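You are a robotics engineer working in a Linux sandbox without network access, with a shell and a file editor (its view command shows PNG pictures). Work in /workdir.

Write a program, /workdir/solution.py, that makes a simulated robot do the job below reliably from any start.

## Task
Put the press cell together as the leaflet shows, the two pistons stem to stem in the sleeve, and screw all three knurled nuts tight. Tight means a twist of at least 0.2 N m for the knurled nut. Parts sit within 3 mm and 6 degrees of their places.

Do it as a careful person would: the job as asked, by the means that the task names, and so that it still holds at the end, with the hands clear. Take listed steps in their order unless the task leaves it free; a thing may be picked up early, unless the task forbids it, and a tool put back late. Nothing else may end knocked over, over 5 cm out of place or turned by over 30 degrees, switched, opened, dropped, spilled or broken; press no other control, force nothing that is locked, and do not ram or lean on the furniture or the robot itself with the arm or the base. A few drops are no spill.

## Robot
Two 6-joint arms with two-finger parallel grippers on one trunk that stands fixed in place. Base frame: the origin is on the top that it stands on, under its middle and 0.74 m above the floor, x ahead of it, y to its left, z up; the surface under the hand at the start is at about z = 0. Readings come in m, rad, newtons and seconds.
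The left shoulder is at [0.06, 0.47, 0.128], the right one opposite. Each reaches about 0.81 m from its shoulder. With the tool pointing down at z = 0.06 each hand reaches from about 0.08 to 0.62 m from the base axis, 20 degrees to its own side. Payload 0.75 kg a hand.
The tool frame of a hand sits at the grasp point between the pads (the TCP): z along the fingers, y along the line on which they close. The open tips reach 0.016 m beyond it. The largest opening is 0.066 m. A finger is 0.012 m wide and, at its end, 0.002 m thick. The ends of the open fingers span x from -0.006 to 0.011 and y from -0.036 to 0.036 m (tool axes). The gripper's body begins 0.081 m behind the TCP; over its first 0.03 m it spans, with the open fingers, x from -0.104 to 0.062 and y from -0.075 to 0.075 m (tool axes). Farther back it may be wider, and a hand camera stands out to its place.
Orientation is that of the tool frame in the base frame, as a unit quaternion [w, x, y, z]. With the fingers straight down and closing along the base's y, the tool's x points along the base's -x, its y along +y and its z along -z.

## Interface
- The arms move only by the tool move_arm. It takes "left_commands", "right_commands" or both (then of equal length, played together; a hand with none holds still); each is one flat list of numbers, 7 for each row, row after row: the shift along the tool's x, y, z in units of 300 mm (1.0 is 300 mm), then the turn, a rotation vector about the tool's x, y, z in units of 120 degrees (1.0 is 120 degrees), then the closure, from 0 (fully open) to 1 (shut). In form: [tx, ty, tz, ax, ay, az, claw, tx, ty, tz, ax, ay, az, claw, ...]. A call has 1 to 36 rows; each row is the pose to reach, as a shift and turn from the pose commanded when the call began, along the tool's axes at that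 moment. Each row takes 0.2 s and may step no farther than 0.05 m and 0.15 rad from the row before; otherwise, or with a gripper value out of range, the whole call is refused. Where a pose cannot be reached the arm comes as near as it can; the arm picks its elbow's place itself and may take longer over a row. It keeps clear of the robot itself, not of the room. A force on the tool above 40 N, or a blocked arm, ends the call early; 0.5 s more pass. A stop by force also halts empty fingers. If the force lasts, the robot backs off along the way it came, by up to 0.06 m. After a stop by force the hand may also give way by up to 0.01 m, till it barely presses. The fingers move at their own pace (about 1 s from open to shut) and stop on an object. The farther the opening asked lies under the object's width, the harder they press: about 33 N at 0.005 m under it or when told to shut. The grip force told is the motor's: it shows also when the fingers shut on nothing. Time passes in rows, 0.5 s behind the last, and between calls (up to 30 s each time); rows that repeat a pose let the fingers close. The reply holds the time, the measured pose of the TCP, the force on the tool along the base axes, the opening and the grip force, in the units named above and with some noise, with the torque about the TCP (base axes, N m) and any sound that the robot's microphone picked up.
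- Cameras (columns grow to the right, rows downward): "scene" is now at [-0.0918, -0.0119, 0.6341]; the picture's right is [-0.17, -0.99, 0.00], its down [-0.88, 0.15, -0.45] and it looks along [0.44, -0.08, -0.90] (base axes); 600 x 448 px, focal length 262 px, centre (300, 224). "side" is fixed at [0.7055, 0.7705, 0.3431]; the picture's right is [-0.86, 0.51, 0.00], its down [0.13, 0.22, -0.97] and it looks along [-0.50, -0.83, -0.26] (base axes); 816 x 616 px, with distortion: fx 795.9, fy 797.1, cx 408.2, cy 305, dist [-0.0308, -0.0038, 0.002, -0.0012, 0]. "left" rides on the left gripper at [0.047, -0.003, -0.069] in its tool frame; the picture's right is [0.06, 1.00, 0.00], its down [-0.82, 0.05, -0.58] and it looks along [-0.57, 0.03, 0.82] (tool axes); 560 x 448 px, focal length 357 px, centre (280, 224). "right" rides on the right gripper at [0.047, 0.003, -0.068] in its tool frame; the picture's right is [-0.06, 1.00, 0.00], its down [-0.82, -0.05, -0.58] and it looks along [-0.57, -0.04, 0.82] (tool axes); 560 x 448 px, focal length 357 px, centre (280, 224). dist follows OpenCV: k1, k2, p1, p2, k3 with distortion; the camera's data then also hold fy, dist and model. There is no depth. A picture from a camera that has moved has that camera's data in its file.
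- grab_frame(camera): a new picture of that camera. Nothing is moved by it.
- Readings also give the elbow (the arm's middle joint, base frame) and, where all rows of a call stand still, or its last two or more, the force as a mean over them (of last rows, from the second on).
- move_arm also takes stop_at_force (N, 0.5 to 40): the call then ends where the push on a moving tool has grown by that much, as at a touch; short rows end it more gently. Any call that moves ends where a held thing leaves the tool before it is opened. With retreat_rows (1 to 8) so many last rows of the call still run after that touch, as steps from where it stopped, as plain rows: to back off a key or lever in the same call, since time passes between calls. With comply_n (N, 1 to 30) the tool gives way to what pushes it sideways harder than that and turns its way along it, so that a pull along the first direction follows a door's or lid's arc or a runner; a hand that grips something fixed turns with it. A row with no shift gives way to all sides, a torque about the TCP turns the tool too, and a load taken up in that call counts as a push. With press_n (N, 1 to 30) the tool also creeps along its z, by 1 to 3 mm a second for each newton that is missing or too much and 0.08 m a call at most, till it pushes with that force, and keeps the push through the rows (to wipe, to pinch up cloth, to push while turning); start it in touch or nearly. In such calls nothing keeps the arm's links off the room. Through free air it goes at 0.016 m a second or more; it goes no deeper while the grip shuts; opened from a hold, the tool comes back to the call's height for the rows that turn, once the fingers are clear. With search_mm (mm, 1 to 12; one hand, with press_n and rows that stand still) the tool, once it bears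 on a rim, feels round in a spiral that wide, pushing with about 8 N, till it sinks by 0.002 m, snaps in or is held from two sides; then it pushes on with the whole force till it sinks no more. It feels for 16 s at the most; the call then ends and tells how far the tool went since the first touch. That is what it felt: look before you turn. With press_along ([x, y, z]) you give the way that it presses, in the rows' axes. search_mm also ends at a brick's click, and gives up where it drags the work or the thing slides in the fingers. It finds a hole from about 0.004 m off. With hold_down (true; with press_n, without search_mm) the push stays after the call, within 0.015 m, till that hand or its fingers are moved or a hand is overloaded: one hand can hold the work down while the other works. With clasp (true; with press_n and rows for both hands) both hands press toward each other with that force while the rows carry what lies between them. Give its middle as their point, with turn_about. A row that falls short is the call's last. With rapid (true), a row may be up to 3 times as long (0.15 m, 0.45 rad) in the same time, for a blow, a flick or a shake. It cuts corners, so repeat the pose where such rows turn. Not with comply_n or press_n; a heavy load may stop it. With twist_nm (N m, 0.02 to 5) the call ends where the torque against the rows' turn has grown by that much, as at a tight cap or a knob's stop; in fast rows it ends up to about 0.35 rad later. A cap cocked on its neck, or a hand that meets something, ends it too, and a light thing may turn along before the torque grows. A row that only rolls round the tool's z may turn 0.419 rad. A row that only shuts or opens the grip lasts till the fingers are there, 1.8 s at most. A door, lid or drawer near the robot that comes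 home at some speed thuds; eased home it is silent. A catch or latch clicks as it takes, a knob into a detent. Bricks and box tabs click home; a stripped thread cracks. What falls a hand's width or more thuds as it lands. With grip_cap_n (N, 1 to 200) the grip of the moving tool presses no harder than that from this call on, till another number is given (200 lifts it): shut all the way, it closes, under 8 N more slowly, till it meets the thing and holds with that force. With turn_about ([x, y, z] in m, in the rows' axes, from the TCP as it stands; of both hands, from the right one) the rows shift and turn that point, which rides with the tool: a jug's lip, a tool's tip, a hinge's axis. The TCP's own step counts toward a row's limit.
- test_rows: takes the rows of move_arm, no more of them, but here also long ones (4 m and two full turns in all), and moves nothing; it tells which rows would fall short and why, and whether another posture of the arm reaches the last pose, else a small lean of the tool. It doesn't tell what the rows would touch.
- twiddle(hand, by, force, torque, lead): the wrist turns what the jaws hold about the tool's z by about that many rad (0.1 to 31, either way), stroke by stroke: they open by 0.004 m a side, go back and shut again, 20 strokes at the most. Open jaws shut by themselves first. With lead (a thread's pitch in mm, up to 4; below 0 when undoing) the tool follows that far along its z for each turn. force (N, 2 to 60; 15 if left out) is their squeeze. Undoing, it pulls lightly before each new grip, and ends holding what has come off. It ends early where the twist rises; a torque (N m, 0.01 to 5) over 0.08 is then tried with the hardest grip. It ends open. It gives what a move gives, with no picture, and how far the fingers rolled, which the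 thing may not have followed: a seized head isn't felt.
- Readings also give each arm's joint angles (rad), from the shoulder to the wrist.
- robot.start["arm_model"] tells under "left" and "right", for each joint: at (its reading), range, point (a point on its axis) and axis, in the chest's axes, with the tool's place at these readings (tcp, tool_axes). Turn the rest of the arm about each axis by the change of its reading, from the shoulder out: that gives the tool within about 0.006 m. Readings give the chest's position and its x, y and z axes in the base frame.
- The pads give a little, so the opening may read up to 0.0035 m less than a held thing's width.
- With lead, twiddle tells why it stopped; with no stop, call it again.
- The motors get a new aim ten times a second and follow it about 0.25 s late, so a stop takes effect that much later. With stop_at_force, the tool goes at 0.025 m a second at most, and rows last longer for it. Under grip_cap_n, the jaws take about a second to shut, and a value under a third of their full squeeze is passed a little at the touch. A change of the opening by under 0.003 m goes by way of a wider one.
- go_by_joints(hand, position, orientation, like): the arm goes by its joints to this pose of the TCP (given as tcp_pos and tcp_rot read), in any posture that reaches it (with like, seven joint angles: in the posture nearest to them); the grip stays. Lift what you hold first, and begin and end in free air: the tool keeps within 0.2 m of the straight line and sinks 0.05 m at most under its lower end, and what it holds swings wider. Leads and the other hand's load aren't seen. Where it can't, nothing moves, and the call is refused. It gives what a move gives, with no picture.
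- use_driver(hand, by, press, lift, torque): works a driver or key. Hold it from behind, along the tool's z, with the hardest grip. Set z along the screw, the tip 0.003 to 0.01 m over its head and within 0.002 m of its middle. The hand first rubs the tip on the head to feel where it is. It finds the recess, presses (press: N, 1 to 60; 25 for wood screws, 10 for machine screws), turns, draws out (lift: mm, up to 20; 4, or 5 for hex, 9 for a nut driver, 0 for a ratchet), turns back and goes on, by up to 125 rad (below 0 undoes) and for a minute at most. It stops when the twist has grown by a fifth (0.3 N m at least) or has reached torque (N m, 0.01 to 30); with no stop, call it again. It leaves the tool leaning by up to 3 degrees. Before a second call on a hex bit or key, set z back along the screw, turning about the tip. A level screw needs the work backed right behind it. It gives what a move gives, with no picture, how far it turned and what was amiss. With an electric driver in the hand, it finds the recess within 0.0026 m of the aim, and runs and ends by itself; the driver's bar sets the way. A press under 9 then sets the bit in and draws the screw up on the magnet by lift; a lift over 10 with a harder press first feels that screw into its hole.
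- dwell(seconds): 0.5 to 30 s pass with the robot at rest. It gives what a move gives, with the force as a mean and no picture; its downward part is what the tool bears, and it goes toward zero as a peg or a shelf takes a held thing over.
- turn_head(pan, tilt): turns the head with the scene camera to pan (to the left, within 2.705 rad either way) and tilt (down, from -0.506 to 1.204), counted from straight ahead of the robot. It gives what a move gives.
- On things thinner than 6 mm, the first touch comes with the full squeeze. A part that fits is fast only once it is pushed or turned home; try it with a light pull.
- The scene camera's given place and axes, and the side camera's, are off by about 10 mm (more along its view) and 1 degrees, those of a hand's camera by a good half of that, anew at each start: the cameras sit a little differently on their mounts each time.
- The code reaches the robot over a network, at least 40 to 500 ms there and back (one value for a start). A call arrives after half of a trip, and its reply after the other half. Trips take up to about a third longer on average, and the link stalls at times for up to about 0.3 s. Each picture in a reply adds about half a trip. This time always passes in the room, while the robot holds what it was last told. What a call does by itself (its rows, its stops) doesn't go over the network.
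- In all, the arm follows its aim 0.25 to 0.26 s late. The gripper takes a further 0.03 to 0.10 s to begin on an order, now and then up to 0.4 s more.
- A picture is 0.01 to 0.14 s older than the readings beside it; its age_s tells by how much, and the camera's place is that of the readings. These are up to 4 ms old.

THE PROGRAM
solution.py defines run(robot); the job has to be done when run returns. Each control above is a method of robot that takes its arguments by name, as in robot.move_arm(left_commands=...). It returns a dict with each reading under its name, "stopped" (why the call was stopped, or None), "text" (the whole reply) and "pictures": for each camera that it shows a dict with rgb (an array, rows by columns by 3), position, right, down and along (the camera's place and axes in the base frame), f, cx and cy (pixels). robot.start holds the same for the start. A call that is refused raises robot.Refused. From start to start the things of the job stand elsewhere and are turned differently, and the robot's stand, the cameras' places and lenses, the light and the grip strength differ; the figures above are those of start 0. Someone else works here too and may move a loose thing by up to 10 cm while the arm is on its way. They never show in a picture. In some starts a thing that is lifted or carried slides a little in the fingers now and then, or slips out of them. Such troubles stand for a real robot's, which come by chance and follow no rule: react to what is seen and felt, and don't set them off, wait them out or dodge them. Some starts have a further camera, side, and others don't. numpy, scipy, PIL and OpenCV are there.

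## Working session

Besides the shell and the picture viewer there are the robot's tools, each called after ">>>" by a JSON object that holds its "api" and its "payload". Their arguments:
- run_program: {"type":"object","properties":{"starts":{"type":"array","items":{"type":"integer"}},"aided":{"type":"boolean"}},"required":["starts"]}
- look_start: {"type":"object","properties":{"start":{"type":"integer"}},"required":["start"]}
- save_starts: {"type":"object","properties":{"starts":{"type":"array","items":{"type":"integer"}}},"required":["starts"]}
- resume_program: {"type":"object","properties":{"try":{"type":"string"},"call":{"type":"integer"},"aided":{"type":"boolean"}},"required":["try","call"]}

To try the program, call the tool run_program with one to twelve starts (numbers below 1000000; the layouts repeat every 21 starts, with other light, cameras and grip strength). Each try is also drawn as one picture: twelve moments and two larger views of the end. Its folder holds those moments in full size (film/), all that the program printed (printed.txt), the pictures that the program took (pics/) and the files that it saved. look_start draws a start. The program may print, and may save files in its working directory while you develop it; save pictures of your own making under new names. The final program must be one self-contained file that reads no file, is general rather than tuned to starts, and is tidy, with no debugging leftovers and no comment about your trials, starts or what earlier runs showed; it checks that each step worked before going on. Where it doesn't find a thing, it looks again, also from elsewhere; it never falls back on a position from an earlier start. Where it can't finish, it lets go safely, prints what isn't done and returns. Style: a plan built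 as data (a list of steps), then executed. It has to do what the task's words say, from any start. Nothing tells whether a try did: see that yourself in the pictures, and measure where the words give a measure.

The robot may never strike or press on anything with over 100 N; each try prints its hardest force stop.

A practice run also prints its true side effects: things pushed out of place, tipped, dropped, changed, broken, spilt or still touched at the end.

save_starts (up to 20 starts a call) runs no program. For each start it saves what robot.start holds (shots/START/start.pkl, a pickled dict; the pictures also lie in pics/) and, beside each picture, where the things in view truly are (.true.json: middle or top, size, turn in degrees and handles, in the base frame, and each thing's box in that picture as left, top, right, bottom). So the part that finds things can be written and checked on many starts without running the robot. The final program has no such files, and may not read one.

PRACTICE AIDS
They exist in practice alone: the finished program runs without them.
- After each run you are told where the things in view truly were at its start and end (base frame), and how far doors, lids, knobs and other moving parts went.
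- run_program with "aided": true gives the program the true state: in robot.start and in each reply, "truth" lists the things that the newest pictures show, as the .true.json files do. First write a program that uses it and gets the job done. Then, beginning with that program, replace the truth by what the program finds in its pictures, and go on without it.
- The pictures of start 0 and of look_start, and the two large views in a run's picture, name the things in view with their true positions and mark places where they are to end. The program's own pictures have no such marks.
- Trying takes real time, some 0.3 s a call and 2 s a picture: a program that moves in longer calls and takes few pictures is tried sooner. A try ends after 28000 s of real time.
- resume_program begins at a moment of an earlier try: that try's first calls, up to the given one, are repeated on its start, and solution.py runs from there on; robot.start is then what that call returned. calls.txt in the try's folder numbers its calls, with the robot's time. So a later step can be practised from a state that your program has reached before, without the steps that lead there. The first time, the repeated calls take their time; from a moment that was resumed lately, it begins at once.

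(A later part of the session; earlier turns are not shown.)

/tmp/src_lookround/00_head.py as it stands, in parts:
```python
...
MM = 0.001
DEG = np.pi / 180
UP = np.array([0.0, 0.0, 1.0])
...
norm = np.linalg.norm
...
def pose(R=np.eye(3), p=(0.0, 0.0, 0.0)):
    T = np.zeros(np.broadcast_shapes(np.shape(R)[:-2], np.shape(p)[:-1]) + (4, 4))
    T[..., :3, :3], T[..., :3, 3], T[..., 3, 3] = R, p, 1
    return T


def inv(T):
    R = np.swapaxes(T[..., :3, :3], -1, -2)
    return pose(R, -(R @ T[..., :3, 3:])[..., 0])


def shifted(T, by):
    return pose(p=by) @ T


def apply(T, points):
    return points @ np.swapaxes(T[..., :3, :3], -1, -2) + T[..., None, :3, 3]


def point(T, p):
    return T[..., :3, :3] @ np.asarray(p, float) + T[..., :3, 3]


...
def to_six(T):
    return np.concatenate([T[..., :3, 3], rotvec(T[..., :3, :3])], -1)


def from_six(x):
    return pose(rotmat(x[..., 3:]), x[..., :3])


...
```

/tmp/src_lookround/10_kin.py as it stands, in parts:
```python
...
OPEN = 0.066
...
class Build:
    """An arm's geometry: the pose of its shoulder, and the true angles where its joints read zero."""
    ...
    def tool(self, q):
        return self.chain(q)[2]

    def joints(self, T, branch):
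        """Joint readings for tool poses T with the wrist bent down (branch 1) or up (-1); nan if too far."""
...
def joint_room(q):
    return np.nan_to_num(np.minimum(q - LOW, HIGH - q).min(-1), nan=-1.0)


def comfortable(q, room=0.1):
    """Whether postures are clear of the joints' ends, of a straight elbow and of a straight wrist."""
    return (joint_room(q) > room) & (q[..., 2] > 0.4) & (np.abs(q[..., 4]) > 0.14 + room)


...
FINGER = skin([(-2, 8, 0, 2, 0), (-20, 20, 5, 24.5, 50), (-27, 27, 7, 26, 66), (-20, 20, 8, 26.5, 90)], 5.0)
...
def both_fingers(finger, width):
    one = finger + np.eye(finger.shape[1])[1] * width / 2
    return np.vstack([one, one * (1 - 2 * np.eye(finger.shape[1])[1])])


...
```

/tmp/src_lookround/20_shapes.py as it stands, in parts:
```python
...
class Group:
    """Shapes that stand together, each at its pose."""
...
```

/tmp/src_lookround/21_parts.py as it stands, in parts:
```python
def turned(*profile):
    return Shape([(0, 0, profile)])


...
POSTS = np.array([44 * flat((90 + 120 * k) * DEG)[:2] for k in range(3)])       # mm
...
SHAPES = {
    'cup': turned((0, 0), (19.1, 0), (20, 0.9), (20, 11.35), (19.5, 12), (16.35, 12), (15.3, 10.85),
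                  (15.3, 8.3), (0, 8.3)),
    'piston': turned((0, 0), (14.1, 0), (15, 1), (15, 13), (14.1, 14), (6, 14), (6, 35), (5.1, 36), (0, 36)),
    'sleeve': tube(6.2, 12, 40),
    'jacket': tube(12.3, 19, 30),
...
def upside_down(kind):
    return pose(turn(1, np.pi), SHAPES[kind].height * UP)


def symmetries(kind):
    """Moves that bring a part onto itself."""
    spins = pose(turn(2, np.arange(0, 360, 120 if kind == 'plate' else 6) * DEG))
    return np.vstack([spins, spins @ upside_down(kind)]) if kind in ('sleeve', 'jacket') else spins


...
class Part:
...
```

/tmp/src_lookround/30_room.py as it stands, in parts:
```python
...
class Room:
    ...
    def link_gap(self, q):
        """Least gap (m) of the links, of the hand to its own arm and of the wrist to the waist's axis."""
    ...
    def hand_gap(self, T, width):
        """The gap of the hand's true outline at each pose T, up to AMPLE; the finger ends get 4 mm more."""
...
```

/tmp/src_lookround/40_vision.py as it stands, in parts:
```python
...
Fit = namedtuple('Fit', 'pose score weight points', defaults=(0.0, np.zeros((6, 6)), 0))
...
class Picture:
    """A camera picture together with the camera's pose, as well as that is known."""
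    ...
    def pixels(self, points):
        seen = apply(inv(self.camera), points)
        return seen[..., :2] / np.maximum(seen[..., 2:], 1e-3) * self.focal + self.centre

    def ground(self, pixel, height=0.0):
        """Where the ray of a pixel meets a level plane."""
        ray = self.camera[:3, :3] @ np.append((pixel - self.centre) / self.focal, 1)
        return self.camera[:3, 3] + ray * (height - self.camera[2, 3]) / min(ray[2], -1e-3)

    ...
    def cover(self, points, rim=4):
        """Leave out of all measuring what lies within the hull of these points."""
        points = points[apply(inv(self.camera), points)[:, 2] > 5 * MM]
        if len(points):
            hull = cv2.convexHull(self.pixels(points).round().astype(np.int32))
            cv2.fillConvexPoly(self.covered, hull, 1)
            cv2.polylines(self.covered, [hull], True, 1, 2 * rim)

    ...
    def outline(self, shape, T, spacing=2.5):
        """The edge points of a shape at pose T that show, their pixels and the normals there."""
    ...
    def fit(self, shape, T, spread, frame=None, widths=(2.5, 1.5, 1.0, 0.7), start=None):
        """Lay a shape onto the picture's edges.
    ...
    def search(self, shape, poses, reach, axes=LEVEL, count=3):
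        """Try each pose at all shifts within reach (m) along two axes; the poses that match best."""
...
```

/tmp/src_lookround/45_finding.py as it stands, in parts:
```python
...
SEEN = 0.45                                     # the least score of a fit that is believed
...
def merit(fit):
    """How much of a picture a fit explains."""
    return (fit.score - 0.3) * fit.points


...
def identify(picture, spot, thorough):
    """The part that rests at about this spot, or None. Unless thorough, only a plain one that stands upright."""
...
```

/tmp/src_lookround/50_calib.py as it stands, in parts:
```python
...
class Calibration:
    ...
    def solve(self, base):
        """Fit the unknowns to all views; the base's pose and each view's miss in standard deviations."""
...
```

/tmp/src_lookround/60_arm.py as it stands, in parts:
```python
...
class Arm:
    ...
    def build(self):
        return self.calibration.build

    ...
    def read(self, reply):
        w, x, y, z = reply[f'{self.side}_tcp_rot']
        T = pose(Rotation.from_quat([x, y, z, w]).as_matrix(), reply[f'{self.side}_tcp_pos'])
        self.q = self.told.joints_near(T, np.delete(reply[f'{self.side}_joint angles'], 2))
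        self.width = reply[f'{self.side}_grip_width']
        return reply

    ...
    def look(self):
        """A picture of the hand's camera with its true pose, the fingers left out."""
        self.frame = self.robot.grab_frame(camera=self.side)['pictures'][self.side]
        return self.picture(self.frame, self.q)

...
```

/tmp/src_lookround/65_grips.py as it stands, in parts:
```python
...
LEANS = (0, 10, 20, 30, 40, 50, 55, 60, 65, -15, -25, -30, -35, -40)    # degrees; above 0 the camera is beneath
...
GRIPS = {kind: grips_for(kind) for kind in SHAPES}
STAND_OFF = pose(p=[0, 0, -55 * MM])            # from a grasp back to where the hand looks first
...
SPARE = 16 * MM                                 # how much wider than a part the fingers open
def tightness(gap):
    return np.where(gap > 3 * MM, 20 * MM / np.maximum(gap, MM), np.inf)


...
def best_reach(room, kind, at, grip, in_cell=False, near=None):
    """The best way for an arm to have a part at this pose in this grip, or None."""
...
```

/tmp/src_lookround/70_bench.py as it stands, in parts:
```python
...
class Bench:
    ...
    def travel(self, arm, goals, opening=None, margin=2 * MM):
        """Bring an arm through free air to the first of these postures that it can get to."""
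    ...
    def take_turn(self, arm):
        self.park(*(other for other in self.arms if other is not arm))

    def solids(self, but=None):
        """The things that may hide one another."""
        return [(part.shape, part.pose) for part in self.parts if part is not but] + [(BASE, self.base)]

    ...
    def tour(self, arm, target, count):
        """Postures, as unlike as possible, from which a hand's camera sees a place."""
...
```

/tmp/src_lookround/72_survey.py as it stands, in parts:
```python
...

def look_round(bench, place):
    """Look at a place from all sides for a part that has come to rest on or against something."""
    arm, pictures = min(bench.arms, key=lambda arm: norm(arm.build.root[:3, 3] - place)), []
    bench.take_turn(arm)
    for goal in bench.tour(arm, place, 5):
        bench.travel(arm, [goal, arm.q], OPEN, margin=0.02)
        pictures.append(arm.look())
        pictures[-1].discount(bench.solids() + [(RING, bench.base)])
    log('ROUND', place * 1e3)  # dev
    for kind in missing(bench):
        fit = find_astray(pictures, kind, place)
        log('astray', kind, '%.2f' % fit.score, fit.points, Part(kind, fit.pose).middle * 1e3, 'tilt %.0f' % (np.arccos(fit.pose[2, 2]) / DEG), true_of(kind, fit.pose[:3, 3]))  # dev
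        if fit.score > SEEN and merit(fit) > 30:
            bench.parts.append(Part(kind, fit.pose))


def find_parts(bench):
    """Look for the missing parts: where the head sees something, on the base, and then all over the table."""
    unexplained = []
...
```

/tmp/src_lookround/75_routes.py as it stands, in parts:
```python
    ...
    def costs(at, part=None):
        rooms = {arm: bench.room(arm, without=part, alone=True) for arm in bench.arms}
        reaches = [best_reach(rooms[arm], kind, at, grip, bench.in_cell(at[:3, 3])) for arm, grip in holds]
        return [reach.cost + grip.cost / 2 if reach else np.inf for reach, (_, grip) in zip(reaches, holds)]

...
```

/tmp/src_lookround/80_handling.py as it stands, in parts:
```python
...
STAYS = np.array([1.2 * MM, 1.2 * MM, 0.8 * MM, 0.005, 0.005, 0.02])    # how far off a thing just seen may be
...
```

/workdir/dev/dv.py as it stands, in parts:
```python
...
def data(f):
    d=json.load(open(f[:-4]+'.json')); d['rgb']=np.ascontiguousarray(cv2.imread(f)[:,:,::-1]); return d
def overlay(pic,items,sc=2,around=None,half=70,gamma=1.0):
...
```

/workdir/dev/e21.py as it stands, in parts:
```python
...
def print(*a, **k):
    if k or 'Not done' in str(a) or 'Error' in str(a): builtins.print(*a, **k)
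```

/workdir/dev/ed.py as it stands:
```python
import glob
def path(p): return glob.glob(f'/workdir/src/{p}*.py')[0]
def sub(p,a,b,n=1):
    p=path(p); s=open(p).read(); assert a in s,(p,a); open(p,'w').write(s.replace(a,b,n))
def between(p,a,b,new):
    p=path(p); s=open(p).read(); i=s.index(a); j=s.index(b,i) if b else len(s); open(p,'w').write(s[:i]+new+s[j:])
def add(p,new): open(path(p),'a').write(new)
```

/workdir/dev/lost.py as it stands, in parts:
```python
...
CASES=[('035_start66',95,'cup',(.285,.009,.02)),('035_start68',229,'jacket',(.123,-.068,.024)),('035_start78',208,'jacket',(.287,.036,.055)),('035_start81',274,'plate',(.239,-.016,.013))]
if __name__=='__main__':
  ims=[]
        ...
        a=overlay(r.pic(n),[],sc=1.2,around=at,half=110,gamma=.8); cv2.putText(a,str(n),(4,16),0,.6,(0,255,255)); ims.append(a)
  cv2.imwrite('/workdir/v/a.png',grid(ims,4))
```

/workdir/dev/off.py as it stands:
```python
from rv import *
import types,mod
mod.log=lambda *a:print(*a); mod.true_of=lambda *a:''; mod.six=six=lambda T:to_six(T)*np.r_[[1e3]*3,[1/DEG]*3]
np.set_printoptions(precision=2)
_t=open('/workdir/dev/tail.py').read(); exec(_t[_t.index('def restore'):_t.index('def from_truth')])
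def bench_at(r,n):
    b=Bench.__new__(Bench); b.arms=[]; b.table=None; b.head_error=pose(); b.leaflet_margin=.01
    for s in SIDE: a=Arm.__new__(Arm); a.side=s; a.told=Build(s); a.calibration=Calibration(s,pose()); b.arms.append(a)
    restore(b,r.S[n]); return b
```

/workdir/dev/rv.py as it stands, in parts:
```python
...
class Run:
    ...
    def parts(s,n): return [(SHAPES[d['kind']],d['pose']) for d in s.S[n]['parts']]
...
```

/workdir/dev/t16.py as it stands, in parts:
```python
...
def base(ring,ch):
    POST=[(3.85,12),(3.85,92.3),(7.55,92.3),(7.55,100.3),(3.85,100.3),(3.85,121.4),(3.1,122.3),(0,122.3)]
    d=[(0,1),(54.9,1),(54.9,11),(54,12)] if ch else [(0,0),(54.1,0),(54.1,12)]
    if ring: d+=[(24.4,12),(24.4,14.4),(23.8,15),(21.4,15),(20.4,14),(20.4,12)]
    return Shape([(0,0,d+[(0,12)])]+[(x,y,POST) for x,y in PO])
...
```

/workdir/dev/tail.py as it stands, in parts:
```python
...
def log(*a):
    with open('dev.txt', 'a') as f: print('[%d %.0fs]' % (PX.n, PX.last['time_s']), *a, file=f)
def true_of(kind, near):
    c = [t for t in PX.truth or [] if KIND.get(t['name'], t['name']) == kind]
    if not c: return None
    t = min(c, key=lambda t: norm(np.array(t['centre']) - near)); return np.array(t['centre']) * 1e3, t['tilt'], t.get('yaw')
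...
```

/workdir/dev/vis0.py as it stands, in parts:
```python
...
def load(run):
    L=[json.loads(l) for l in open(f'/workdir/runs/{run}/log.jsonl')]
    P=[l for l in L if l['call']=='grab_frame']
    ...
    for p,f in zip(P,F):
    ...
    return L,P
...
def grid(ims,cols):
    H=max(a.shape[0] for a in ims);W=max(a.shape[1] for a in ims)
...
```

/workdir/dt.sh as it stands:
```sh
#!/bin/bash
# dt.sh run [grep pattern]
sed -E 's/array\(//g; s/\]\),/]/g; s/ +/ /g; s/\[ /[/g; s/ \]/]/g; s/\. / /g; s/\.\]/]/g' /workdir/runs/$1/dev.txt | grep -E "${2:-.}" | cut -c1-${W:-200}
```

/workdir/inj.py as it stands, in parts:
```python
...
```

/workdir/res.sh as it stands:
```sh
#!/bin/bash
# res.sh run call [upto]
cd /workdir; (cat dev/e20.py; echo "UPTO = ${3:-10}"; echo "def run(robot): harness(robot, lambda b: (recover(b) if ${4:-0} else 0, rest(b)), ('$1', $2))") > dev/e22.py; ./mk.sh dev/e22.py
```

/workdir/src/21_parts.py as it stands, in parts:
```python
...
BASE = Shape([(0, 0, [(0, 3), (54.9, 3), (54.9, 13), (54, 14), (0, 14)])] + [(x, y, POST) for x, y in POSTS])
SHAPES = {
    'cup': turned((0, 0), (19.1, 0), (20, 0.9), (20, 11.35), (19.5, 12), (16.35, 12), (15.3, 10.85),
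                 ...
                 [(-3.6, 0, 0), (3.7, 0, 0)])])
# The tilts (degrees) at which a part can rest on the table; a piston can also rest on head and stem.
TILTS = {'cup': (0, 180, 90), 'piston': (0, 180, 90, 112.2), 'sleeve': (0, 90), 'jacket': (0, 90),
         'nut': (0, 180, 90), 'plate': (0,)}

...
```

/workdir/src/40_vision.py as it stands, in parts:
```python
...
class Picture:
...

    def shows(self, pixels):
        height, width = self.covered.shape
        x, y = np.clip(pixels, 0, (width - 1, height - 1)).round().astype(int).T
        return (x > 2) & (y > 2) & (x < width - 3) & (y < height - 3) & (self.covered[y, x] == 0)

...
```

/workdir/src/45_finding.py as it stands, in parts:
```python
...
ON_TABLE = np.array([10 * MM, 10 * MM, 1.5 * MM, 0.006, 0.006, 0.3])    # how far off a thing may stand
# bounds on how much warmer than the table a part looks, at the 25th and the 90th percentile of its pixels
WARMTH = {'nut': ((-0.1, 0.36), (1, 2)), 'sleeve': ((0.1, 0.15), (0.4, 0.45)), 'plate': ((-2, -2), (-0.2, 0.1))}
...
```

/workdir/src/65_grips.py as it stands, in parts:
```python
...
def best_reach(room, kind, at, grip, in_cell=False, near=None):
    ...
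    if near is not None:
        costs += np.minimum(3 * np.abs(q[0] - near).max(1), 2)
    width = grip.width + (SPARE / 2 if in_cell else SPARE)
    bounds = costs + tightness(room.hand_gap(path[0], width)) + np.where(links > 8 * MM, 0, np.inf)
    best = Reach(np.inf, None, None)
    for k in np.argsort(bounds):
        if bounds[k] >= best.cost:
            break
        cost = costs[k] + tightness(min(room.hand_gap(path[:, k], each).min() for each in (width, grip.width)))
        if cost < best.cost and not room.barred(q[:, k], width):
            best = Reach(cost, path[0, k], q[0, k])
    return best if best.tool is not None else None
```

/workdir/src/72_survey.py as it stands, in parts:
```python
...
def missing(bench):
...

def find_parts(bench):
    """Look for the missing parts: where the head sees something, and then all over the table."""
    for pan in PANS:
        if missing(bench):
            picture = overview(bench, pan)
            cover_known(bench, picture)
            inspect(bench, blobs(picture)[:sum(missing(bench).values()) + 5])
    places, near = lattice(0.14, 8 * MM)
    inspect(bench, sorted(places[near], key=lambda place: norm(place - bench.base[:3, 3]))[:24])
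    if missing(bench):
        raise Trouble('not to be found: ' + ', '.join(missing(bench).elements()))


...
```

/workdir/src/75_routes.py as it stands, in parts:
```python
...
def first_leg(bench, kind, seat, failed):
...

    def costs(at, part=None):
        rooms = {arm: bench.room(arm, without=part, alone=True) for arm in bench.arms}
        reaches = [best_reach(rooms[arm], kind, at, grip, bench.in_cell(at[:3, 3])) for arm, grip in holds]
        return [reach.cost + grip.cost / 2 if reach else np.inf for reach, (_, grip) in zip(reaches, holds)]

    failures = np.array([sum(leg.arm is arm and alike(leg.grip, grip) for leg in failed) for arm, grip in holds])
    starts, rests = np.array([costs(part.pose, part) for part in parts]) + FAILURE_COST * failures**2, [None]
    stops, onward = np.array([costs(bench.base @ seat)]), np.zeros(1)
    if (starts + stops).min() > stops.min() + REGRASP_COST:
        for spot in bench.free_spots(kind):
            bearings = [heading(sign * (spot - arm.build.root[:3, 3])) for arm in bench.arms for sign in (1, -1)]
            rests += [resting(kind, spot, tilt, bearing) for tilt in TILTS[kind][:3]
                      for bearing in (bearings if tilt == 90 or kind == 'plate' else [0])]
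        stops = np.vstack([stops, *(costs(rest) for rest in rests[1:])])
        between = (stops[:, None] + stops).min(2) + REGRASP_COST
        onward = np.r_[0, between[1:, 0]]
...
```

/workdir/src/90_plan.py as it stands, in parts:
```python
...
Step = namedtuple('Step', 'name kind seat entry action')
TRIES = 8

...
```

```bash
cd /workdir/dev && cat > n101.py <<'E'
from off import *
r=Run('037_start101'); S=r.S[max(r.S)]
def pic(k,width=OPEN):
    f=glob.glob(f'/workdir/runs/036_start101/pics/{k}_*.png')[0]; h=f.split('_')[-1][:-4]; p=Picture(data(f)); a=S['arms'][h=='right']
    T=p.camera@inv(a['told']); qs=[Build(h).joints(T,b) for b in (1,-1)]; q=min(qs,key=lambda q:abs(q[3]))
    T=Build(h,a['root'],a['zeros']).tool(q); p.camera=T@a['mount']; p.tool=T
    for fi in np.split(both_fingers(FINGER,width),2): p.cover(apply(T,fi))
    return p
if __name__=='__main__':
  ims=[]
  for k in (556,583,599,601,616,618,633,635,650,665,668,673,680,682,707):
    p=pic(k); w=cv2.GaussianBlur(p.warmth*(p.covered==0),(0,0),8); w[:80]=0; w[260:]=0; w[:,:180]=0; w[:,380:]=0
    sp=p.ground(np.array(cv2.minMaxLoc(w)[3]),.01); part=identify(p,sp,True)
    print(k,identify.note, part and (part.middle*1e3, part.pose[:3,2]))
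    a=overlay(p,[(part.shape,part.pose,(0,0,255))] if part else [],sc=3,around=sp,half=45,gamma=.7); cv2.putText(a,str(k),(4,16),0,.6,(0,255,255)); ims.append(a)
  cv2.imwrite('/workdir/v/a.png',grid(ims,5))
E
timeout 500 python3 n101.py
```

```text
556 nut-1:0.78/38 nut1:0.71/22 (array([185.19,  45.15,   9.29]), array([-0.,  0., -1.]))
583 nut-0:0.72/23 nut-0:0.71/23 nut-0:0.70/22 nut0:0.55/19 nut0:0.51/16 (array([261.31, 141.95,  12.52]), array([ 0.52, -0.85, -0.  ]))
599  None
601  None
616 nut1:0.52/12 (array([267.99, 150.61,   8.96]), array([0., 0., 1.]))
618  None
633 nut-0:0.54/16 nut0:0.50/15 nut1:0.51/12 (array([266.44, 144.24,  12.56]), array([ 0.59,  0.81, -0.  ]))
635 nut0:0.54/16 nut-0:0.55/15 nut0:0.51/15 nut-0:0.52/15 (array([263.59, 142.22,  12.73]), array([0.51, 0.86, 0.  ]))
650  None
665 nut-0:0.52/15 nut1:0.51/11 (array([267.12, 142.79,  12.18]), array([ 0.59,  0.81, -0.  ]))
668 nut-0:0.51/11 (array([266.73, 143.75,  12.61]), array([ 0.99, -0.13, -0.  ]))
673 nut-0:0.51/13 (array([265.59, 138.36,  13.04]), array([-0.73, -0.68, -0.  ]))
680 nut1:0.51/12 (array([267.53, 151.59,   8.9 ]), array([-0.,  0.,  1.]))
682 nut0:0.52/15 nut-0:0.51/15 nut-0:0.52/15 nut-0:0.51/14 nut-0:0.51/11 (array([262.73, 144.25,  13.22]), array([0.38, 0.92, 0.  ]))
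707 nut-1:0.77/36 nut1:0.69/20 (array([245.68,   2.38,   9.01]), array([ 0.,  0., -1.]))
```

View /workdir/v/a.png

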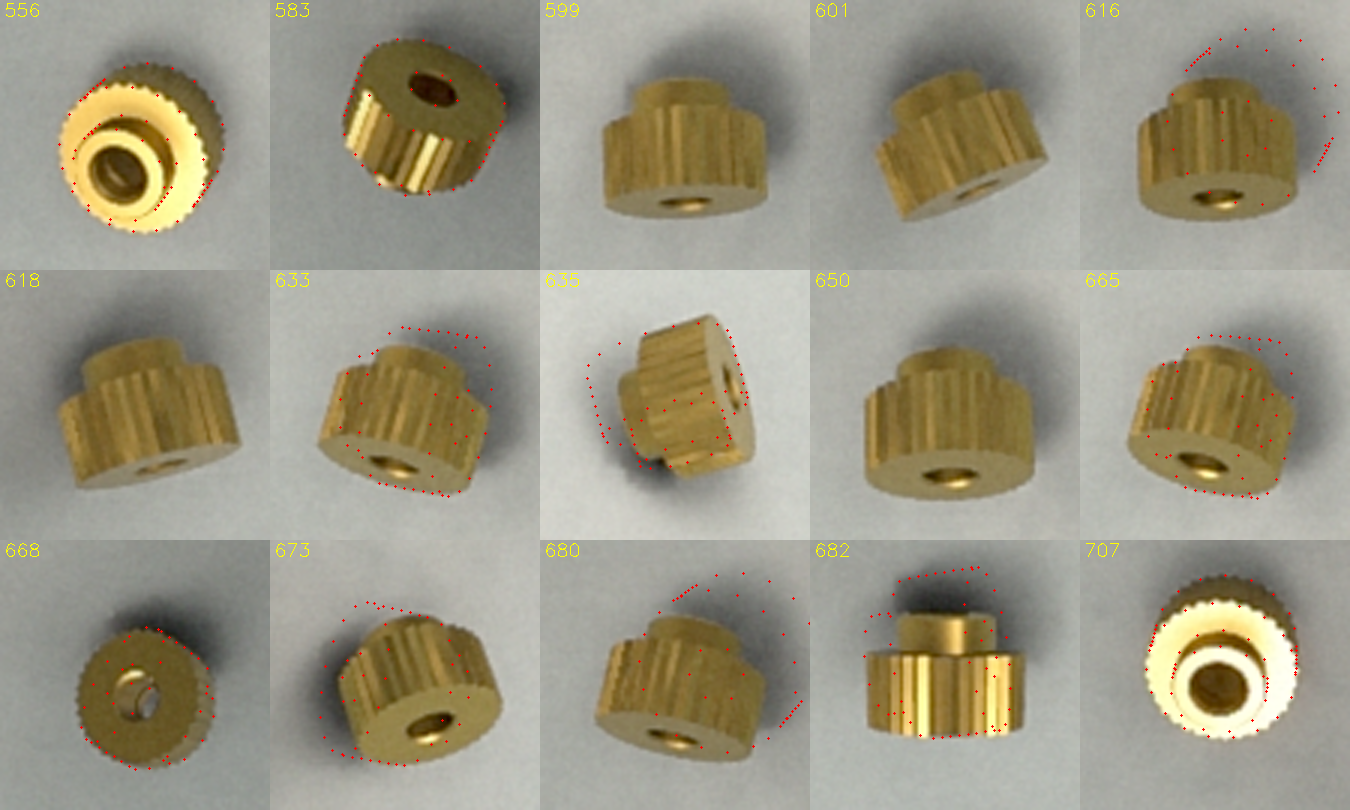

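```bash
cd /workdir/dev && python3 - <<'E'
from ed import *
sub('21',"# The tilts (degrees) at which a part can rest on the table; a piston can also rest on head and stem.","# The tilts (degrees) at which a part can rest on the table; piston and nut can also lean on their thin end.")
sub('21',"'nut': (0, 180, 90), 'plate'","'nut': (0, 180, 90, 52.3), 'plate'")
sub('90',"TRIES = 8","TRIES = 12")
E
timeout 500 python3 n101.py
```

```text
556 nut-1:0.78/38 nut1:0.71/22 (array([185.19,  45.15,   9.29]), array([-0.,  0., -1.]))
583 nut-0:0.72/23 nut-0:0.71/23 nut-0:0.70/22 nut0:0.55/19 nut0:0.51/16 (array([261.31, 141.95,  12.52]), array([ 0.52, -0.85, -0.  ]))
599 nut1:0.75/32 nut1:0.52/14 (array([266.85, 142.57,  11.82]), array([ 0.65, -0.45,  0.61]))
601 nut1:0.78/32 nut1:0.57/15 nut1:0.52/14 nut1:0.51/11 (array([267.08, 141.9 ,  11.58]), array([ 0.65, -0.44,  0.61]))
616 nut1:0.74/28 nut1:0.73/28 nut1:0.51/14 nut1:0.53/12 nut1:0.52/12 (array([266.69, 142.19,  11.95]), array([ 0.65, -0.44,  0.61]))
618 nut1:0.78/35 nut1:0.50/13 nut1:0.51/13 nut1:0.50/12 (array([266.85, 142.31,  12.04]), array([ 0.65, -0.45,  0.61]))
633 nut1:0.76/31 nut1:0.55/16 nut-0:0.54/16 nut0:0.50/15 nut1:0.57/15 (array([267.02, 142.73,  11.85]), array([ 0.65, -0.45,  0.61]))
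635 nut1:0.77/29 nut0:0.54/16 nut-0:0.55/15 nut0:0.51/15 nut-0:0.52/15 (array([265.77, 141.15,  11.67]), array([ 0.65, -0.45,  0.61]))
650 nut1:0.71/30 nut1:0.54/14 nut1:0.53/13 (array([266.8 , 142.35,  11.99]), array([ 0.65, -0.45,  0.61]))
665 nut1:0.73/27 nut1:0.72/27 nut1:0.60/16 nut-0:0.52/15 nut1:0.53/12 (array([267.03, 142.21,  11.46]), array([ 0.65, -0.45,  0.61]))
668 nut1:0.75/20 nut1:0.76/20 nut1:0.76/20 nut1:0.75/20 nut1:0.61/14 (array([267.37, 143.84,  11.77]), array([ 0.68, -0.41,  0.61]))
673 nut1:0.75/26 nut1:0.75/26 nut1:0.75/26 nut1:0.58/14 nut1:0.57/14 (array([267.  , 141.95,  11.81]), array([ 0.65, -0.44,  0.61]))
680 nut1:0.76/32 nut1:0.53/12 nut1:0.51/12 nut1:0.51/12 nut1:0.51/12 (array([267.02, 142.59,  11.83]), array([ 0.65, -0.45,  0.61]))
682 nut1:0.76/32 nut0:0.52/15 nut-0:0.51/15 nut-0:0.52/15 nut1:0.54/14 (array([266.6 , 143.17,  12.05]), array([ 0.65, -0.45,  0.61]))
707 nut-1:0.77/36 nut1:0.69/20 (array([245.68,   2.38,   9.01]), array([ 0.,  0., -1.]))
```

View /workdir/v/a.png

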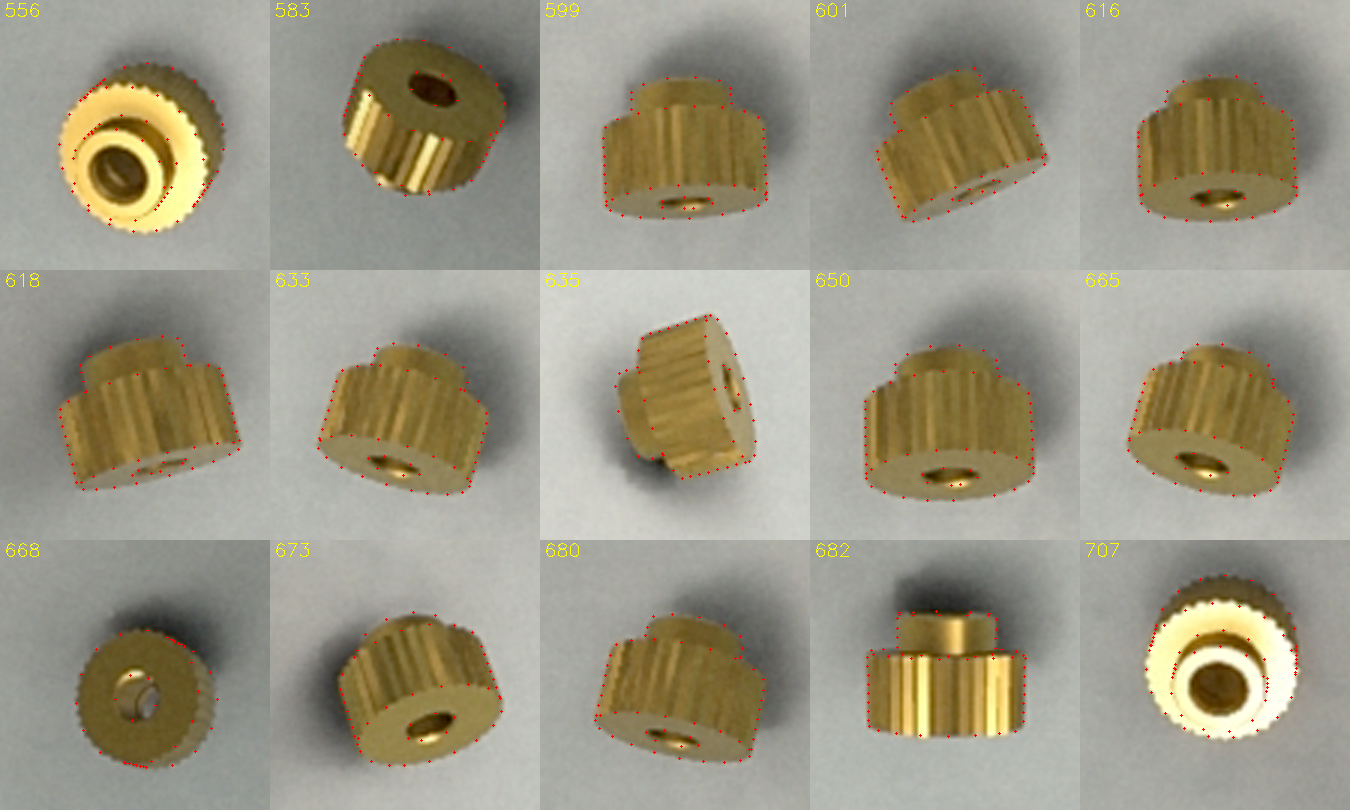

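```bash
cd /workdir/dev && cat > flipnut.py <<'E'
from off import *
import re,sys
mod.log=lambda *a:None
out=[]
for d in sorted(glob.glob('/workdir/runs/03[135]_start*')):
    if not os.path.exists(d+'/states.pkl'): continue
    r=Run(os.path.basename(d))
    for l in open(d+'/dev.txt'):
        m=re.match(r'\[(\d+) \d+s\] sight nut',l)
        if not m: continue
        n=int(m[1]); t=re.search(r'\]\), (\d+),',l)
        if not t or n not in r.F: continue
        t=int(t[1]); p=r.pic(n); p.solids=[]
        at=min((q['pose'] for q in r.S[n]['parts'] if q['kind']=='nut'),key=lambda T:norm(p.pixels(T[None,:3,3])[0]-(280,150)),default=None)
        if at is None or abs(at[2,2])<.9: continue
        a,b=[p.fit(SHAPES['nut'],T,STAYS,pose(p=T[:3,3])) for T in (at,at@upside_down('nut'))]
        out.append((t,round(at[2,2]),round(norm(at[:3,3]-p.camera[:3,3])*1e3),round(merit(b)/merit(a),2),round(a.score,2),round(b.score,2),os.path.basename(d),n))
for t in sorted({o[:2] for o in out}):
    s=sorted([o for o in out if o[:2]==t],key=lambda o:-o[3]); print(t,len(s)); [print('  ',*o) for o in s[:6]]
E
timeout 550 python3 flipnut.py; cd ..; for d in runs/03[345]_start*; do awk -v d=$d '/ leg /{leg=$0} /sight/{s=$0} /TROUBLE/{ if ($4!="x") print d, $1, substr($0,index($0,"TROUBLE")+8,70)}' $d/dev.txt; done | cut -d' ' -f3- | sed 's/row [0-9]*/row N/; s/\[.*//' | sort | uniq -c | sort -rn | head -30
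```

```text
     12 no arm can bring a piston to its seat 
     12 no arm can bring a jacket to its seat 
      7 the plate is not to be seen in its seat 
      7 no arm can bring a nut to its seat 
      3 the right arm was stopped in row N (right hand): the held thing left t
      3 the piston sits askew or too high 
      2 the nut is not where it was seen last 
      2 the jacket sits askew or too high 
      2 the cup is not where it was seen last 
      1 the piston is not where it was seen last 
      1 the left arm was stopped in row N (left hand): the held thing left the
      1 the jacket is not where it was seen last Traceback (most recent call last):
  File "/workdir/dev/flipnut.py", line 17, in <module>
    out.append((t,round(at[2,2]),round(norm(at[:3,3]-p.camera[:3,3])*1e3),round(merit(b)/merit(a),2),round(a.score,2),round(b.score,2),os.path.basename(d),n))
                                                                                ~~~~~~~~^~~~~~~~~
ZeroDivisionError: float division by zero
```

```bash
cd /workdir/dev && sed -i 's|merit(b)/merit(a)|merit(b)/(merit(a)+1e-6)|' flipnut.py && timeout 550 python3 flipnut.py; cd ..; grep -l "no arm can bring a nut" runs/03[345]_start*/dev.txt;  grep -l "no arm can bring a jacket" runs/03[345]_start*/dev.txt;  grep -l "no arm can bring a piston" runs/03[345]_start*/dev.txt; python3 inj.py 035 | cut -c1-150 | grep -i nut | head -30
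```

```text
(0, 1) 243
   0 1 93 0.5 0.52 0.37 033_start64 323
   0 1 149 0.41 0.68 0.4 031_start50 362
   0 1 157 0.41 0.72 0.41 033_start63 389
   0 1 154 0.41 0.75 0.42 035_start79 354
   0 1 151 0.4 0.65 0.39 031_start50 465
   0 1 215 0.4 0.8 0.43 033_start63 502
(90, 1) 9
   90 1 105 1.45 0.34 0.34 031_start55 309
   90 1 180 1.43 0.45 0.44 031_start55 423
   90 1 106 1.4 0.37 0.36 031_start55 415
   90 1 156 1.11 0.48 0.43 031_start55 306
   90 1 156 1.09 0.45 0.41 031_start55 425
   90 1 169 0.98 0.44 0.39 031_start55 304
(180, -1) 15
   180 -1 178 0.39 0.73 0.55 035_start70 583
   180 -1 136 0.39 0.75 0.51 035_start79 555
   180 -1 135 0.37 0.81 0.6 035_start80 664
   180 -1 192 0.35 0.74 0.52 035_start79 553
   180 -1 197 0.35 0.79 0.55 035_start80 684
   180 -1 170 0.3 0.71 0.48 035_start69 599
runs/033_start64/dev.txt
runs/035_start68/dev.txt
runs/035_start78/dev.txt
runs/035_start66/dev.txt
runs/035_start75/dev.txt
  308 plate z156 d184: F(pla 0/0) 424"nut is not where it was seen last" F(nut 0/0) 
  489 nut z153 d168: F(nut 90/90) 
  590 nut z120 d166: F(nut 180/180)
  574 nut z112 d267: F(nut 180/180)
  321 plate z174 d42: F(pla 0/180) 454"right arm was stopped in row 9 (right " F(nut 180/180) 
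  565 nut z146 d295: F(nut 90/90)
  372 plate z189 d98: F(nut 90/90) F(pla 0/0) 
  516 nut z128 d235: F(nut 180/180) 535"right arm was stopped in row 6 (right " F(nut 90/90) 
  675 nut z128 d185: F(nut 180/180)
```

```bash
cd /workdir && python3 - <<'E'
import json,glob,pickle,numpy as np,os
np.set_printoptions(precision=0,suppress=True)
tot=0
for d in sorted(glob.glob('runs/0[23]*_start*')):
    if not os.path.exists(d+'/states.pkl'): continue
    L=[json.loads(l) for l in open(d+'/log.jsonl')]; S=None; tot+=len(L)
    for i,l in enumerate(L):
        if l.get('stopped') and 'left the tool' in l['stopped']:
            S=S or pickle.load(open(d+'/states.pkl','rb')); s=S[l['n']-1]; h='left' if 'left hand' in l['stopped'] else 'right'; a=s['arms'][h=='right']
            k=s['parts'][a['part']]['kind'] if a['part'] is not None else None
            j=i
            while j and 'pick' not in L[j]['by'] or 'fingers' not in L[j]['by'] and j: j-=1
            p=np.array(l[h+'_tcp_pos']); 
            print(d[5:],l['n'],k,[b for b in l['by'] if b not in('call','play')][-3:],l['stopped'][11:18],'/',list(l['kw'].values())[0],'z%.0f'%(p[2]*1e3),'d%.0f'%(np.linalg.norm(p[:2]-s['base'][:2,3])*1e3),'t %.1f'%(l['time_s']-L[j]['time_s']), 'moved %.0f'%(np.linalg.norm(p-L[j].get(h+'_tcp_pos',p))*1e3))
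print(tot/580)
E
```

```text
026_start12 271 nut ['carry_out', 'pick', 'glide'] row 6 ( / 6 z68 d383 t 2.2 moved 45
026_start8 280 None ['park', 'travel', 'follow'] row 2 ( / 21 z64 d360 t 9.9 moved 563
027_start0 379 nut ['carry_out', 'pick', 'glide'] row 6 ( / 6 z67 d491 t 2.1 moved 45
027_start11 185 piston ['bring', 'travel', 'follow'] row 22  / 23 z75 d184 t 7.3 moved 292
027_start7 216 piston ['bring', 'travel', 'follow'] row 9 ( / 15 z186 d87 t 4.8 moved 184
027_start8 295 plate ['bring', 'travel', 'follow'] row 8 ( / 21 z96 d531 t 5.1 moved 186
027_start9 168 piston ['carry_out', 'pick', 'glide'] row 6 ( / 6 z83 d366 t 2.3 moved 47
030_start19 215 piston ['bring', 'travel', 'follow'] row 12  / 20 z168 d191 t 5.7 moved 221
030_start33 171 jacket ['carry_out', 'pick', 'glide'] row 6 ( / 6 z82 d236 t 2.3 moved 47
030_start33 194 jacket ['bring', 'travel', 'follow'] row 10  / 14 z214 d42 t 5.9 moved 264
030_start9 132 None ['stand_back', 'rise', 'glide'] row 1 ( / 4 z85 d182 t 3.1 moved 46
030_start9 515 cup ['bring', 'travel', 'follow'] row 9 ( / 13 z218 d100 t 5.7 moved 216
031_start46 159 jacket ['carry_out', 'pick', 'glide'] row 6 ( / 6 z80 d187 t 2.2 moved 47
031_start55 293 nut ['carry_out', 'pick', 'glide'] row 6 ( / 6 z69 d443 t 2.2 moved 48
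033_start63 354 nut ['carry_out', 'pick', 'glide'] row 6 ( / 6 z71 d282 t 2.4 moved 47
035_start70 336 plate ['carry_out', 'pick', 'glide'] row 6 ( / 6 z65 d284 t 2.3 moved 46
035_start79 454 nut ['bring', 'travel', 'follow'] row 9 ( / 14 z181 d67 t 5.0 moved 229
035_start80 535 nut ['carry_out', 'pick', 'glide'] row 6 ( / 6 z71 d116 t 2.2 moved 43
52.720689655172414
```

```bash
cd /workdir/dev && cat > p75.py <<'E'
from off import *
r=Run('035_start75'); b=bench_at(r,max(r.S))
for p in b.parts: print(p.kind,p.seated,p.middle*1e3,p.pose[:3,2])
print('base',b.base[:3,3]*1e3,[point(b.base,(*x*MM,0))[:2]*1e3 for x in POSTS], 'leaflet',b.leaflet[:3,3],b.leaflet[:3,1])
part=[p for p in b.parts if p.kind=='piston' and not p.seated][0]
for arm in b.arms:
    room=b.room(arm,without=part,alone=True)
    for k,g in enumerate(GRIPS['piston']):
        T=part.pose@symmetries('piston')@inv(g.hold); T=T[(T[:,2,2]<-.35)&(abs(T[:,2,1])<.09)]
        for t in T:
            path=np.array([t,t@pose(p=STAND_OFF[:3,3]/2),t@STAND_OFF,shifted(t,45*MM*UP)])
            g1=room.hand_gap(path,g.width+SPARE)*1e3; g2=room.hand_gap(path,g.width)*1e3
            if g1[0]<0: continue
            qs=[room.build.joints(path,br) for br in (1,-1)]
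            print(arm.side,k//len(LEANS),LEANS[k%len(LEANS)],g1,g2,[(comfortable(q,.06)*1,room.link_gap(q)*1e3) for q in qs][0],joint_room(qs[1]), best_reach(room,'piston',part.pose,g) is not None)
E
timeout 300 python3 p75.py
```

```text
jacket True [383.41  51.83  51.49] [-0. -0.  1.]
nut False [  92.51 -202.52    8.89] [ 0. -0.  1.]
piston True [383.42  51.83  40.49] [-0. -0.  1.]
cup True [383.42  51.84  20.49] [-0. -0.  1.]
nut False [ 302.77 -273.53    9.2 ] [-0.  0.  1.]
sleeve True [383.41  51.83  56.49] [-0. -0.  1.]
plate False [ 210.58 -585.46    6.41] [0. 0. 1.]
nut False [ 415.06 -370.6     8.72] [-0. -0.  1.]
cup False [265.75  80.74   5.96] [-0. -0. -1.]
piston False [307.85  17.74  11.69] [-0.31  0.87 -0.38]
base [383.43  51.85   0.49] [array([360.66,  89.5 ]), array([362.21,  13.3 ]), array([427.42,  52.74])] leaflet [ 0.47 -0.14  0.  ] [1.   0.02 0.  ]
left 0 65 [ 0.79 12.   12.    6.51] [ 0.79 12.   12.    6.51] (array([1, 1, 1, 0]), array([40.35, 40.35, 40.35, 40.35])) [0.69 0.79 0.89 0.95] False
left 2 20 [ 5.39 12.   12.    1.66] [ 9.91 12.   12.    7.95] (array([0, 0, 0, 0]), array([nan, nan, nan, nan])) [-1. -1. -1. -1.] False
left 2 30 [ 1.37 12.   12.   -0.79] [ 7.46 12.   12.    5.21] (array([0, 0, 0, 0]), array([nan, nan, nan, nan])) [-1. -1. -1. -1.] False
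left 2 -15 [ 5.22 12.   12.    1.49] [11.53 12.   12.    7.8 ] (array([0, 0, 0, 0]), array([nan, nan, nan, nan])) [-1. -1. -1. -1.] False
left 2 -25 [ 0.84 12.   12.   -0.81] [ 7.21 12.   12.    5.36] (array([0, 0, 0, 0]), array([nan, nan, nan, nan])) [-1. -1. -1. -1.] False
left 3 65 [ 0.98 12.   12.   11.42] [ 0.98 12.   12.   11.42] (array([1, 1, 1, 0]), array([40.35, 40.35, 40.35, 40.35])) [0.66 0.76 0.87 0.96] False
right 0 65 [ 0.79 12.   12.    6.51] [ 0.79 12.   12.    6.51] (array([0, 0, 0, 0]), array([nan, nan, nan, nan])) [-1. -1. -1. -1.] False
right 2 20 [ 5.39 12.   12.    1.66] [ 9.91 12.   12.    7.95] (array([1, 1, 1, 1]), array([40.35, 40.35, 40.35, 40.35])) [0.64 0.7  0.76 0.73] False
right 2 30 [ 1.37 12.   12.   -0.79] [ 7.46 12.   12.    5.21] (array([1, 1, 1, 1]), array([40.35, 40.35, 40.35, 40.35])) [0.66 0.7  0.67 0.65] False
right 2 -15 [ 5.22 12.   12.    1.49] [11.53 12.   12.    7.8 ] (array([1, 1, 1, 1]), array([40.35, 40.35, 40.35, 40.35])) [0.63 0.69 0.75 0.72] False
right 2 -25 [ 0.84 12.   12.   -0.81] [ 7.21 12.   12.    5.36] (array([1, 1, 1, 1]), array([40.35, 40.35, 40.35, 40.35])) [0.66 0.72 0.78 0.74] False
right 3 65 [ 0.98 12.   12.   11.42] [ 0.98 12.   12.   11.42] (array([0, 0, 0, 0]), array([nan, nan, nan, nan])) [-1. -1. -1. -1.] False
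```

```bash
cd /workdir/dev && cp /tmp/src_lookround/72_survey.py ../src/72_survey.py && python3 - <<'E'
from ed import *
sub('65','''        cost = costs[k] + tightness(min(room.hand_gap(path[:, k], each).min() for each in (width, grip.width)))
''','''        empty_handed = path[:, k] if in_cell else path[:-1, k]
        cost = costs[k] + tightness(min(*room.hand_gap(empty_handed, width), *room.hand_gap(path[:, k], grip.width)))
''')
sub('75','costs(bench.base @ seat)','costs(bench.base @ seat, parts[0])')
sub('21','''SHAPES = {''','''RING = turned((23, 14), (23, 17), (20.3, 17), (20.3, 14))      # on the base, round the lower cup's seat
SHAPES = {''')
sub('40','''    def shows(self, pixels):''','''    def discount(self, shape, T):
        """Leave out of all measuring the edges of a thing that is known."""
        for pixel in self.outline(shape, T, spacing=1.0)[1].round().astype(int):
            cv2.circle(self.covered, pixel, 2, 1, -1)

    def shows(self, pixels):''')
add('45','''

def any_attitude(kind):
    """The poses of a part about its middle, in all attitudes that look different."""
    most = {'sleeve': 90, 'jacket': 90, 'plate': 36}.get(kind, 180)
    angles = [(bearing, tilt, spin - bearing) for tilt in range(0, most + 1, 18)
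              for bearing in np.linspace(0, 360, int(19 * np.sin(tilt * DEG)) + 1, endpoint=False)
              for spin in (range(0, 120, 10) if kind == 'plate' else [0])]
    return pose(Rotation.from_euler('ZYZ', angles, degrees=True).as_matrix()) @ pose(p=-SHAPES[kind].height / 2 * UP)


def fit_in_all(pictures, shape, T, widths):
    """Lay a shape onto the edges of several pictures at once."""
    for width in widths:
        fits = [picture.fit(shape, T, ANYHOW * width / 7, widths=[width]) for picture in pictures]
        weight = sum(fit.weight for fit in fits) + np.diag(ANYHOW**-2)
        T = T @ from_six(np.linalg.solve(weight, sum(fit.weight @ to_six(inv(T) @ fit.pose) for fit in fits)))
    points = sum(fit.points for fit in fits)
    return Fit(T, sum(fit.score * fit.points for fit in fits) / (points + 1), weight, points)


def find_astray(pictures, kind, place, solids):
    """The best fit of a part that lies anyhow near a place, among solids that may hide some of it."""
    shape, starts = SHAPES[kind], []
    for picture in pictures:
        picture.solids = []
        for depth in (-0.04, 0, 0.04):
            poses = shifted(any_attitude(kind), place + depth * picture.camera[:3, 2])
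            starts += [picture.fit(shape, T, ANYHOW, widths=(5, 3, 2, 1.2, 0.8))
                       for T in picture.search(shape, poses, 0.07, picture.camera[:3, :2].T, count=12)]
        picture.solids = solids
    return max((fit_in_all(pictures, shape, start.pose, (7, 5, 3, 2, 1.2, 0.8))
                for start in sorted(starts, key=merit)[-24:]), key=merit, default=Fit(pose()))
''')
sub('45','''# bounds on how''','''ANYHOW = np.array([20 * MM, 20 * MM, 20 * MM, 0.3, 0.3, 0.3])
# bounds on how''')
between('72','def look_round','def find_parts','''def look_round(bench, place):
    """Look at a place from all sides for a part that has come to rest on or against something."""
    pictures = []
    for arm in bench.arms:
        bench.take_turn(arm)
        for goal in bench.tour(arm, place, 3):
            bench.travel(arm, [goal, arm.q], OPEN, margin=0.02)
            pictures.append(arm.look())
            pictures[-1].discount(Group([(shape, inv(pose(p=place)) @ at) for shape, at in bench.solids() + [(RING, bench.base)]]), pose(p=place))
    log('ROUND', place * 1e3)  # dev
    for kind in missing(bench):
        fit = find_astray(pictures, kind, place, bench.solids())
        log('astray', kind, '%.2f' % fit.score, fit.points, Part(kind, fit.pose).middle * 1e3, 'tilt %.0f' % (np.arccos(fit.pose[2, 2]) / DEG), true_of(kind, fit.pose[:3, 3]))  # dev
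        if fit.score > SEEN and merit(fit) > 30:
            bench.parts.append(Part(kind, fit.pose))


''')
E
cd ..; for c in "66 95" "68 229" "78 208" "81 274"; do set -- $c; W=170 ./dt.sh 035_start$1 'INJECT|STEP' | tail -2; done; ./res.sh 035_start78 208 4 1
```

```text
[95 226s] INJECT cup 8 15 [277.6 -7.9 204.2] from base 33
[220 666s] STEP lower piston, stem up, in the cup 07:58:23
[215 469s] STEP jacket over the sleeve 07:54:56
[229 501s] INJECT jacket 15 26 [143 -35.4 223.5] from base 105
[195 415s] STEP jacket over the sleeve 07:54:07
[208 443s] INJECT jacket 19 25 [256.7 5.9 205.7] from base 17
[262 578s] STEP top plate over the three posts 07:57:34
[274 601s] INJECT plate 14 23 [145.6 -57.1 188.2] from base 67
```

>>> {"api": "resume_program", "payload": {"try": "035_start78", "call": 208, "aided": true}}

```text
start 78: the program ran to its end; ended at 776 s after 113 calls; force stops 0; side effects: none; picture: runs/038_start78/film.png
truly, at the start (base frame, m): press cell base middle [0.276, 0.013, 0.062], turned -8.0 degrees; insulating cup middle [-0.026, -0.142, 0.006], turned -2.0 degrees; cell piston middle [0.108, -0.016, 0.018], turned 140.0 degrees; pellet sleeve middle [0.048, -0.323, 0.02], turned 177.0 degrees; steel jacket middle [0.132, -0.318, 0.015], turned 71.0 degrees; cell piston middle [0.083, -0.077, 0.018], turned -93.0 degrees; insulating cup middle [0.069, 0.121, 0.006], turned 119.0 degrees; three-armed top plate middle [0.189, -0.167, 0.006], turned -127.0 degrees; knurled nut middle [0.212, 0.337, 0.009], turned -47.0 degrees; knurled nut middle [0.104, 0.229, 0.009], turned -120.0 degrees; knurled nut middle [0.046, 0.265, 0.009], turned -178.0 degrees
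truly, at the end (base frame, m): press cell base middle [0.276, 0.013, 0.062], turned -8.0 degrees; insulating cup middle [0.276, 0.012, 0.02], turned 36.0 degrees; cell piston middle [0.276, 0.012, 0.04], turned -79.0 degrees; pellet sleeve middle [0.276, 0.011, 0.056], turned 146.0 degrees; steel jacket middle [0.287, 0.036, 0.055], turned -10.0 degrees; cell piston middle [0.13, -0.05, 0.012], turned 94.0 degrees; insulating cup middle [0.069, 0.121, 0.006], turned 119.0 degrees; three-armed top plate middle [0.189, -0.167, 0.006], turned -127.0 degrees; knurled nut middle [0.212, 0.337, 0.009], turned -47.0 degrees; knurled nut middle [0.104, 0.229, 0.009], turned -120.0 degrees; knurled nut middle [0.046, 0.265, 0.009], turned -178.0 degrees
  no arm can bring a jacket to its seat
  no arm can bring a jacket to its seat
  no arm can bring a jacket to its seat
  no arm can bring a jacket to its seat
  no arm can bring a jacket to its seat
  no arm can bring a jacket to its seat
  no arm can bring a jacket to its seat
  no arm can bring a jacket to its seat
  no arm can bring a jacket to its seat
  no arm can bring a jacket to its seat
  no arm can bring a jacket to its seat
  no arm can bring a jacket to its seat
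Not done jacket over the sleeve
```

```bash
cd /workdir && W=200 ./dt.sh 038_start78 'ROUND|astray|found|inspect' | head -40 | cut -c1-190 | grep -v inspect; cd dev; cat > ast.py.tmp <<'E'
E
rm ast.py.tmp; cat > astr.py <<'E'
from off import *
import re,sys,time
def rounds(name):
    r=Run(name); L=open(r.dir+'/dev.txt').read().split('\n')
    for i,l in enumerate(L):
        m=re.match(r'\[(\d+) \d+s\] ROUND \[(.*)\]',l)
        if m:
            n=int(m[1]); place=np.array(m[2].split(),float)*MM; ns=[]
            for k in sorted((k for k in r.F if k<=n),reverse=True)[:6]:
                if 'look_round' not in r.L[k]['by']: break
                ns.append(k)
            yield r,n,place,ns[::-1],L[i+1]
def prep(r,n,place,ns):
    b=bench_at(r,ns[0]); ps=[r.pic(k) for k in ns]
    for p in ps: p.discount(Group([(s,inv(pose(p=place))@at) for s,at in b.solids()+[(RING,b.base)]]),pose(p=place))
    return b,ps
if __name__=='__main__':
  ims=[]
  for name in sys.argv[1:]:
    for r,n,place,ns,line in list(rounds(name))[:int(os.environ.get('N',1))]:
        b,ps=prep(r,n,place,ns); print(name,line[:170])
        for kind in missing(b):
            t=time.time(); f=find_astray(ps,kind,place,b.solids()); print('   ',kind,'%.2f'%f.score,f.points,Part(kind,f.pose).middle*1e3,f.pose[:3,2],'%.0fs'%(time.time()-t))
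            ims+=[overlay(p,[(SHAPES[kind],f.pose,(0,0,255))],sc=1.25,around=place,half=120,gamma=.8) for p in ps]
  cv2.imwrite('/workdir/v/a.png',grid(ims,6))
E
timeout 500 python3 astr.py 038_start78
```

```text
[275 635s] ROUND [273 8.4 50.4]
[275 635s] astray jacket 0.38 320 [285.7 32.3 49.9] tilt 44 ([287., 36., 55] 90, -10.0)
[286 682s] ROUND [425 -800 8]
[286 682s] astray jacket 0.26 278 [329.3 -814.7 0.6] tilt 82 ([287., 36., 55] 90, -10.0)
[297 725s] ROUND [222.5 595 8]
[297 725s] astray jacket 0.53 337 [138.8 597.8 -13.6] tilt 71 ([287., 36., 55] 90, -10.0)
038_start78 [275 635s] astray jacket 0.38 320 [285.7  32.3  49.9] tilt 44 (array([287.,  36.,  55.]), 90, -10.0)
    jacket 0.78 345 [283.95  31.59  55.21] [-0.19 -0.98 -0.01] 11s
```

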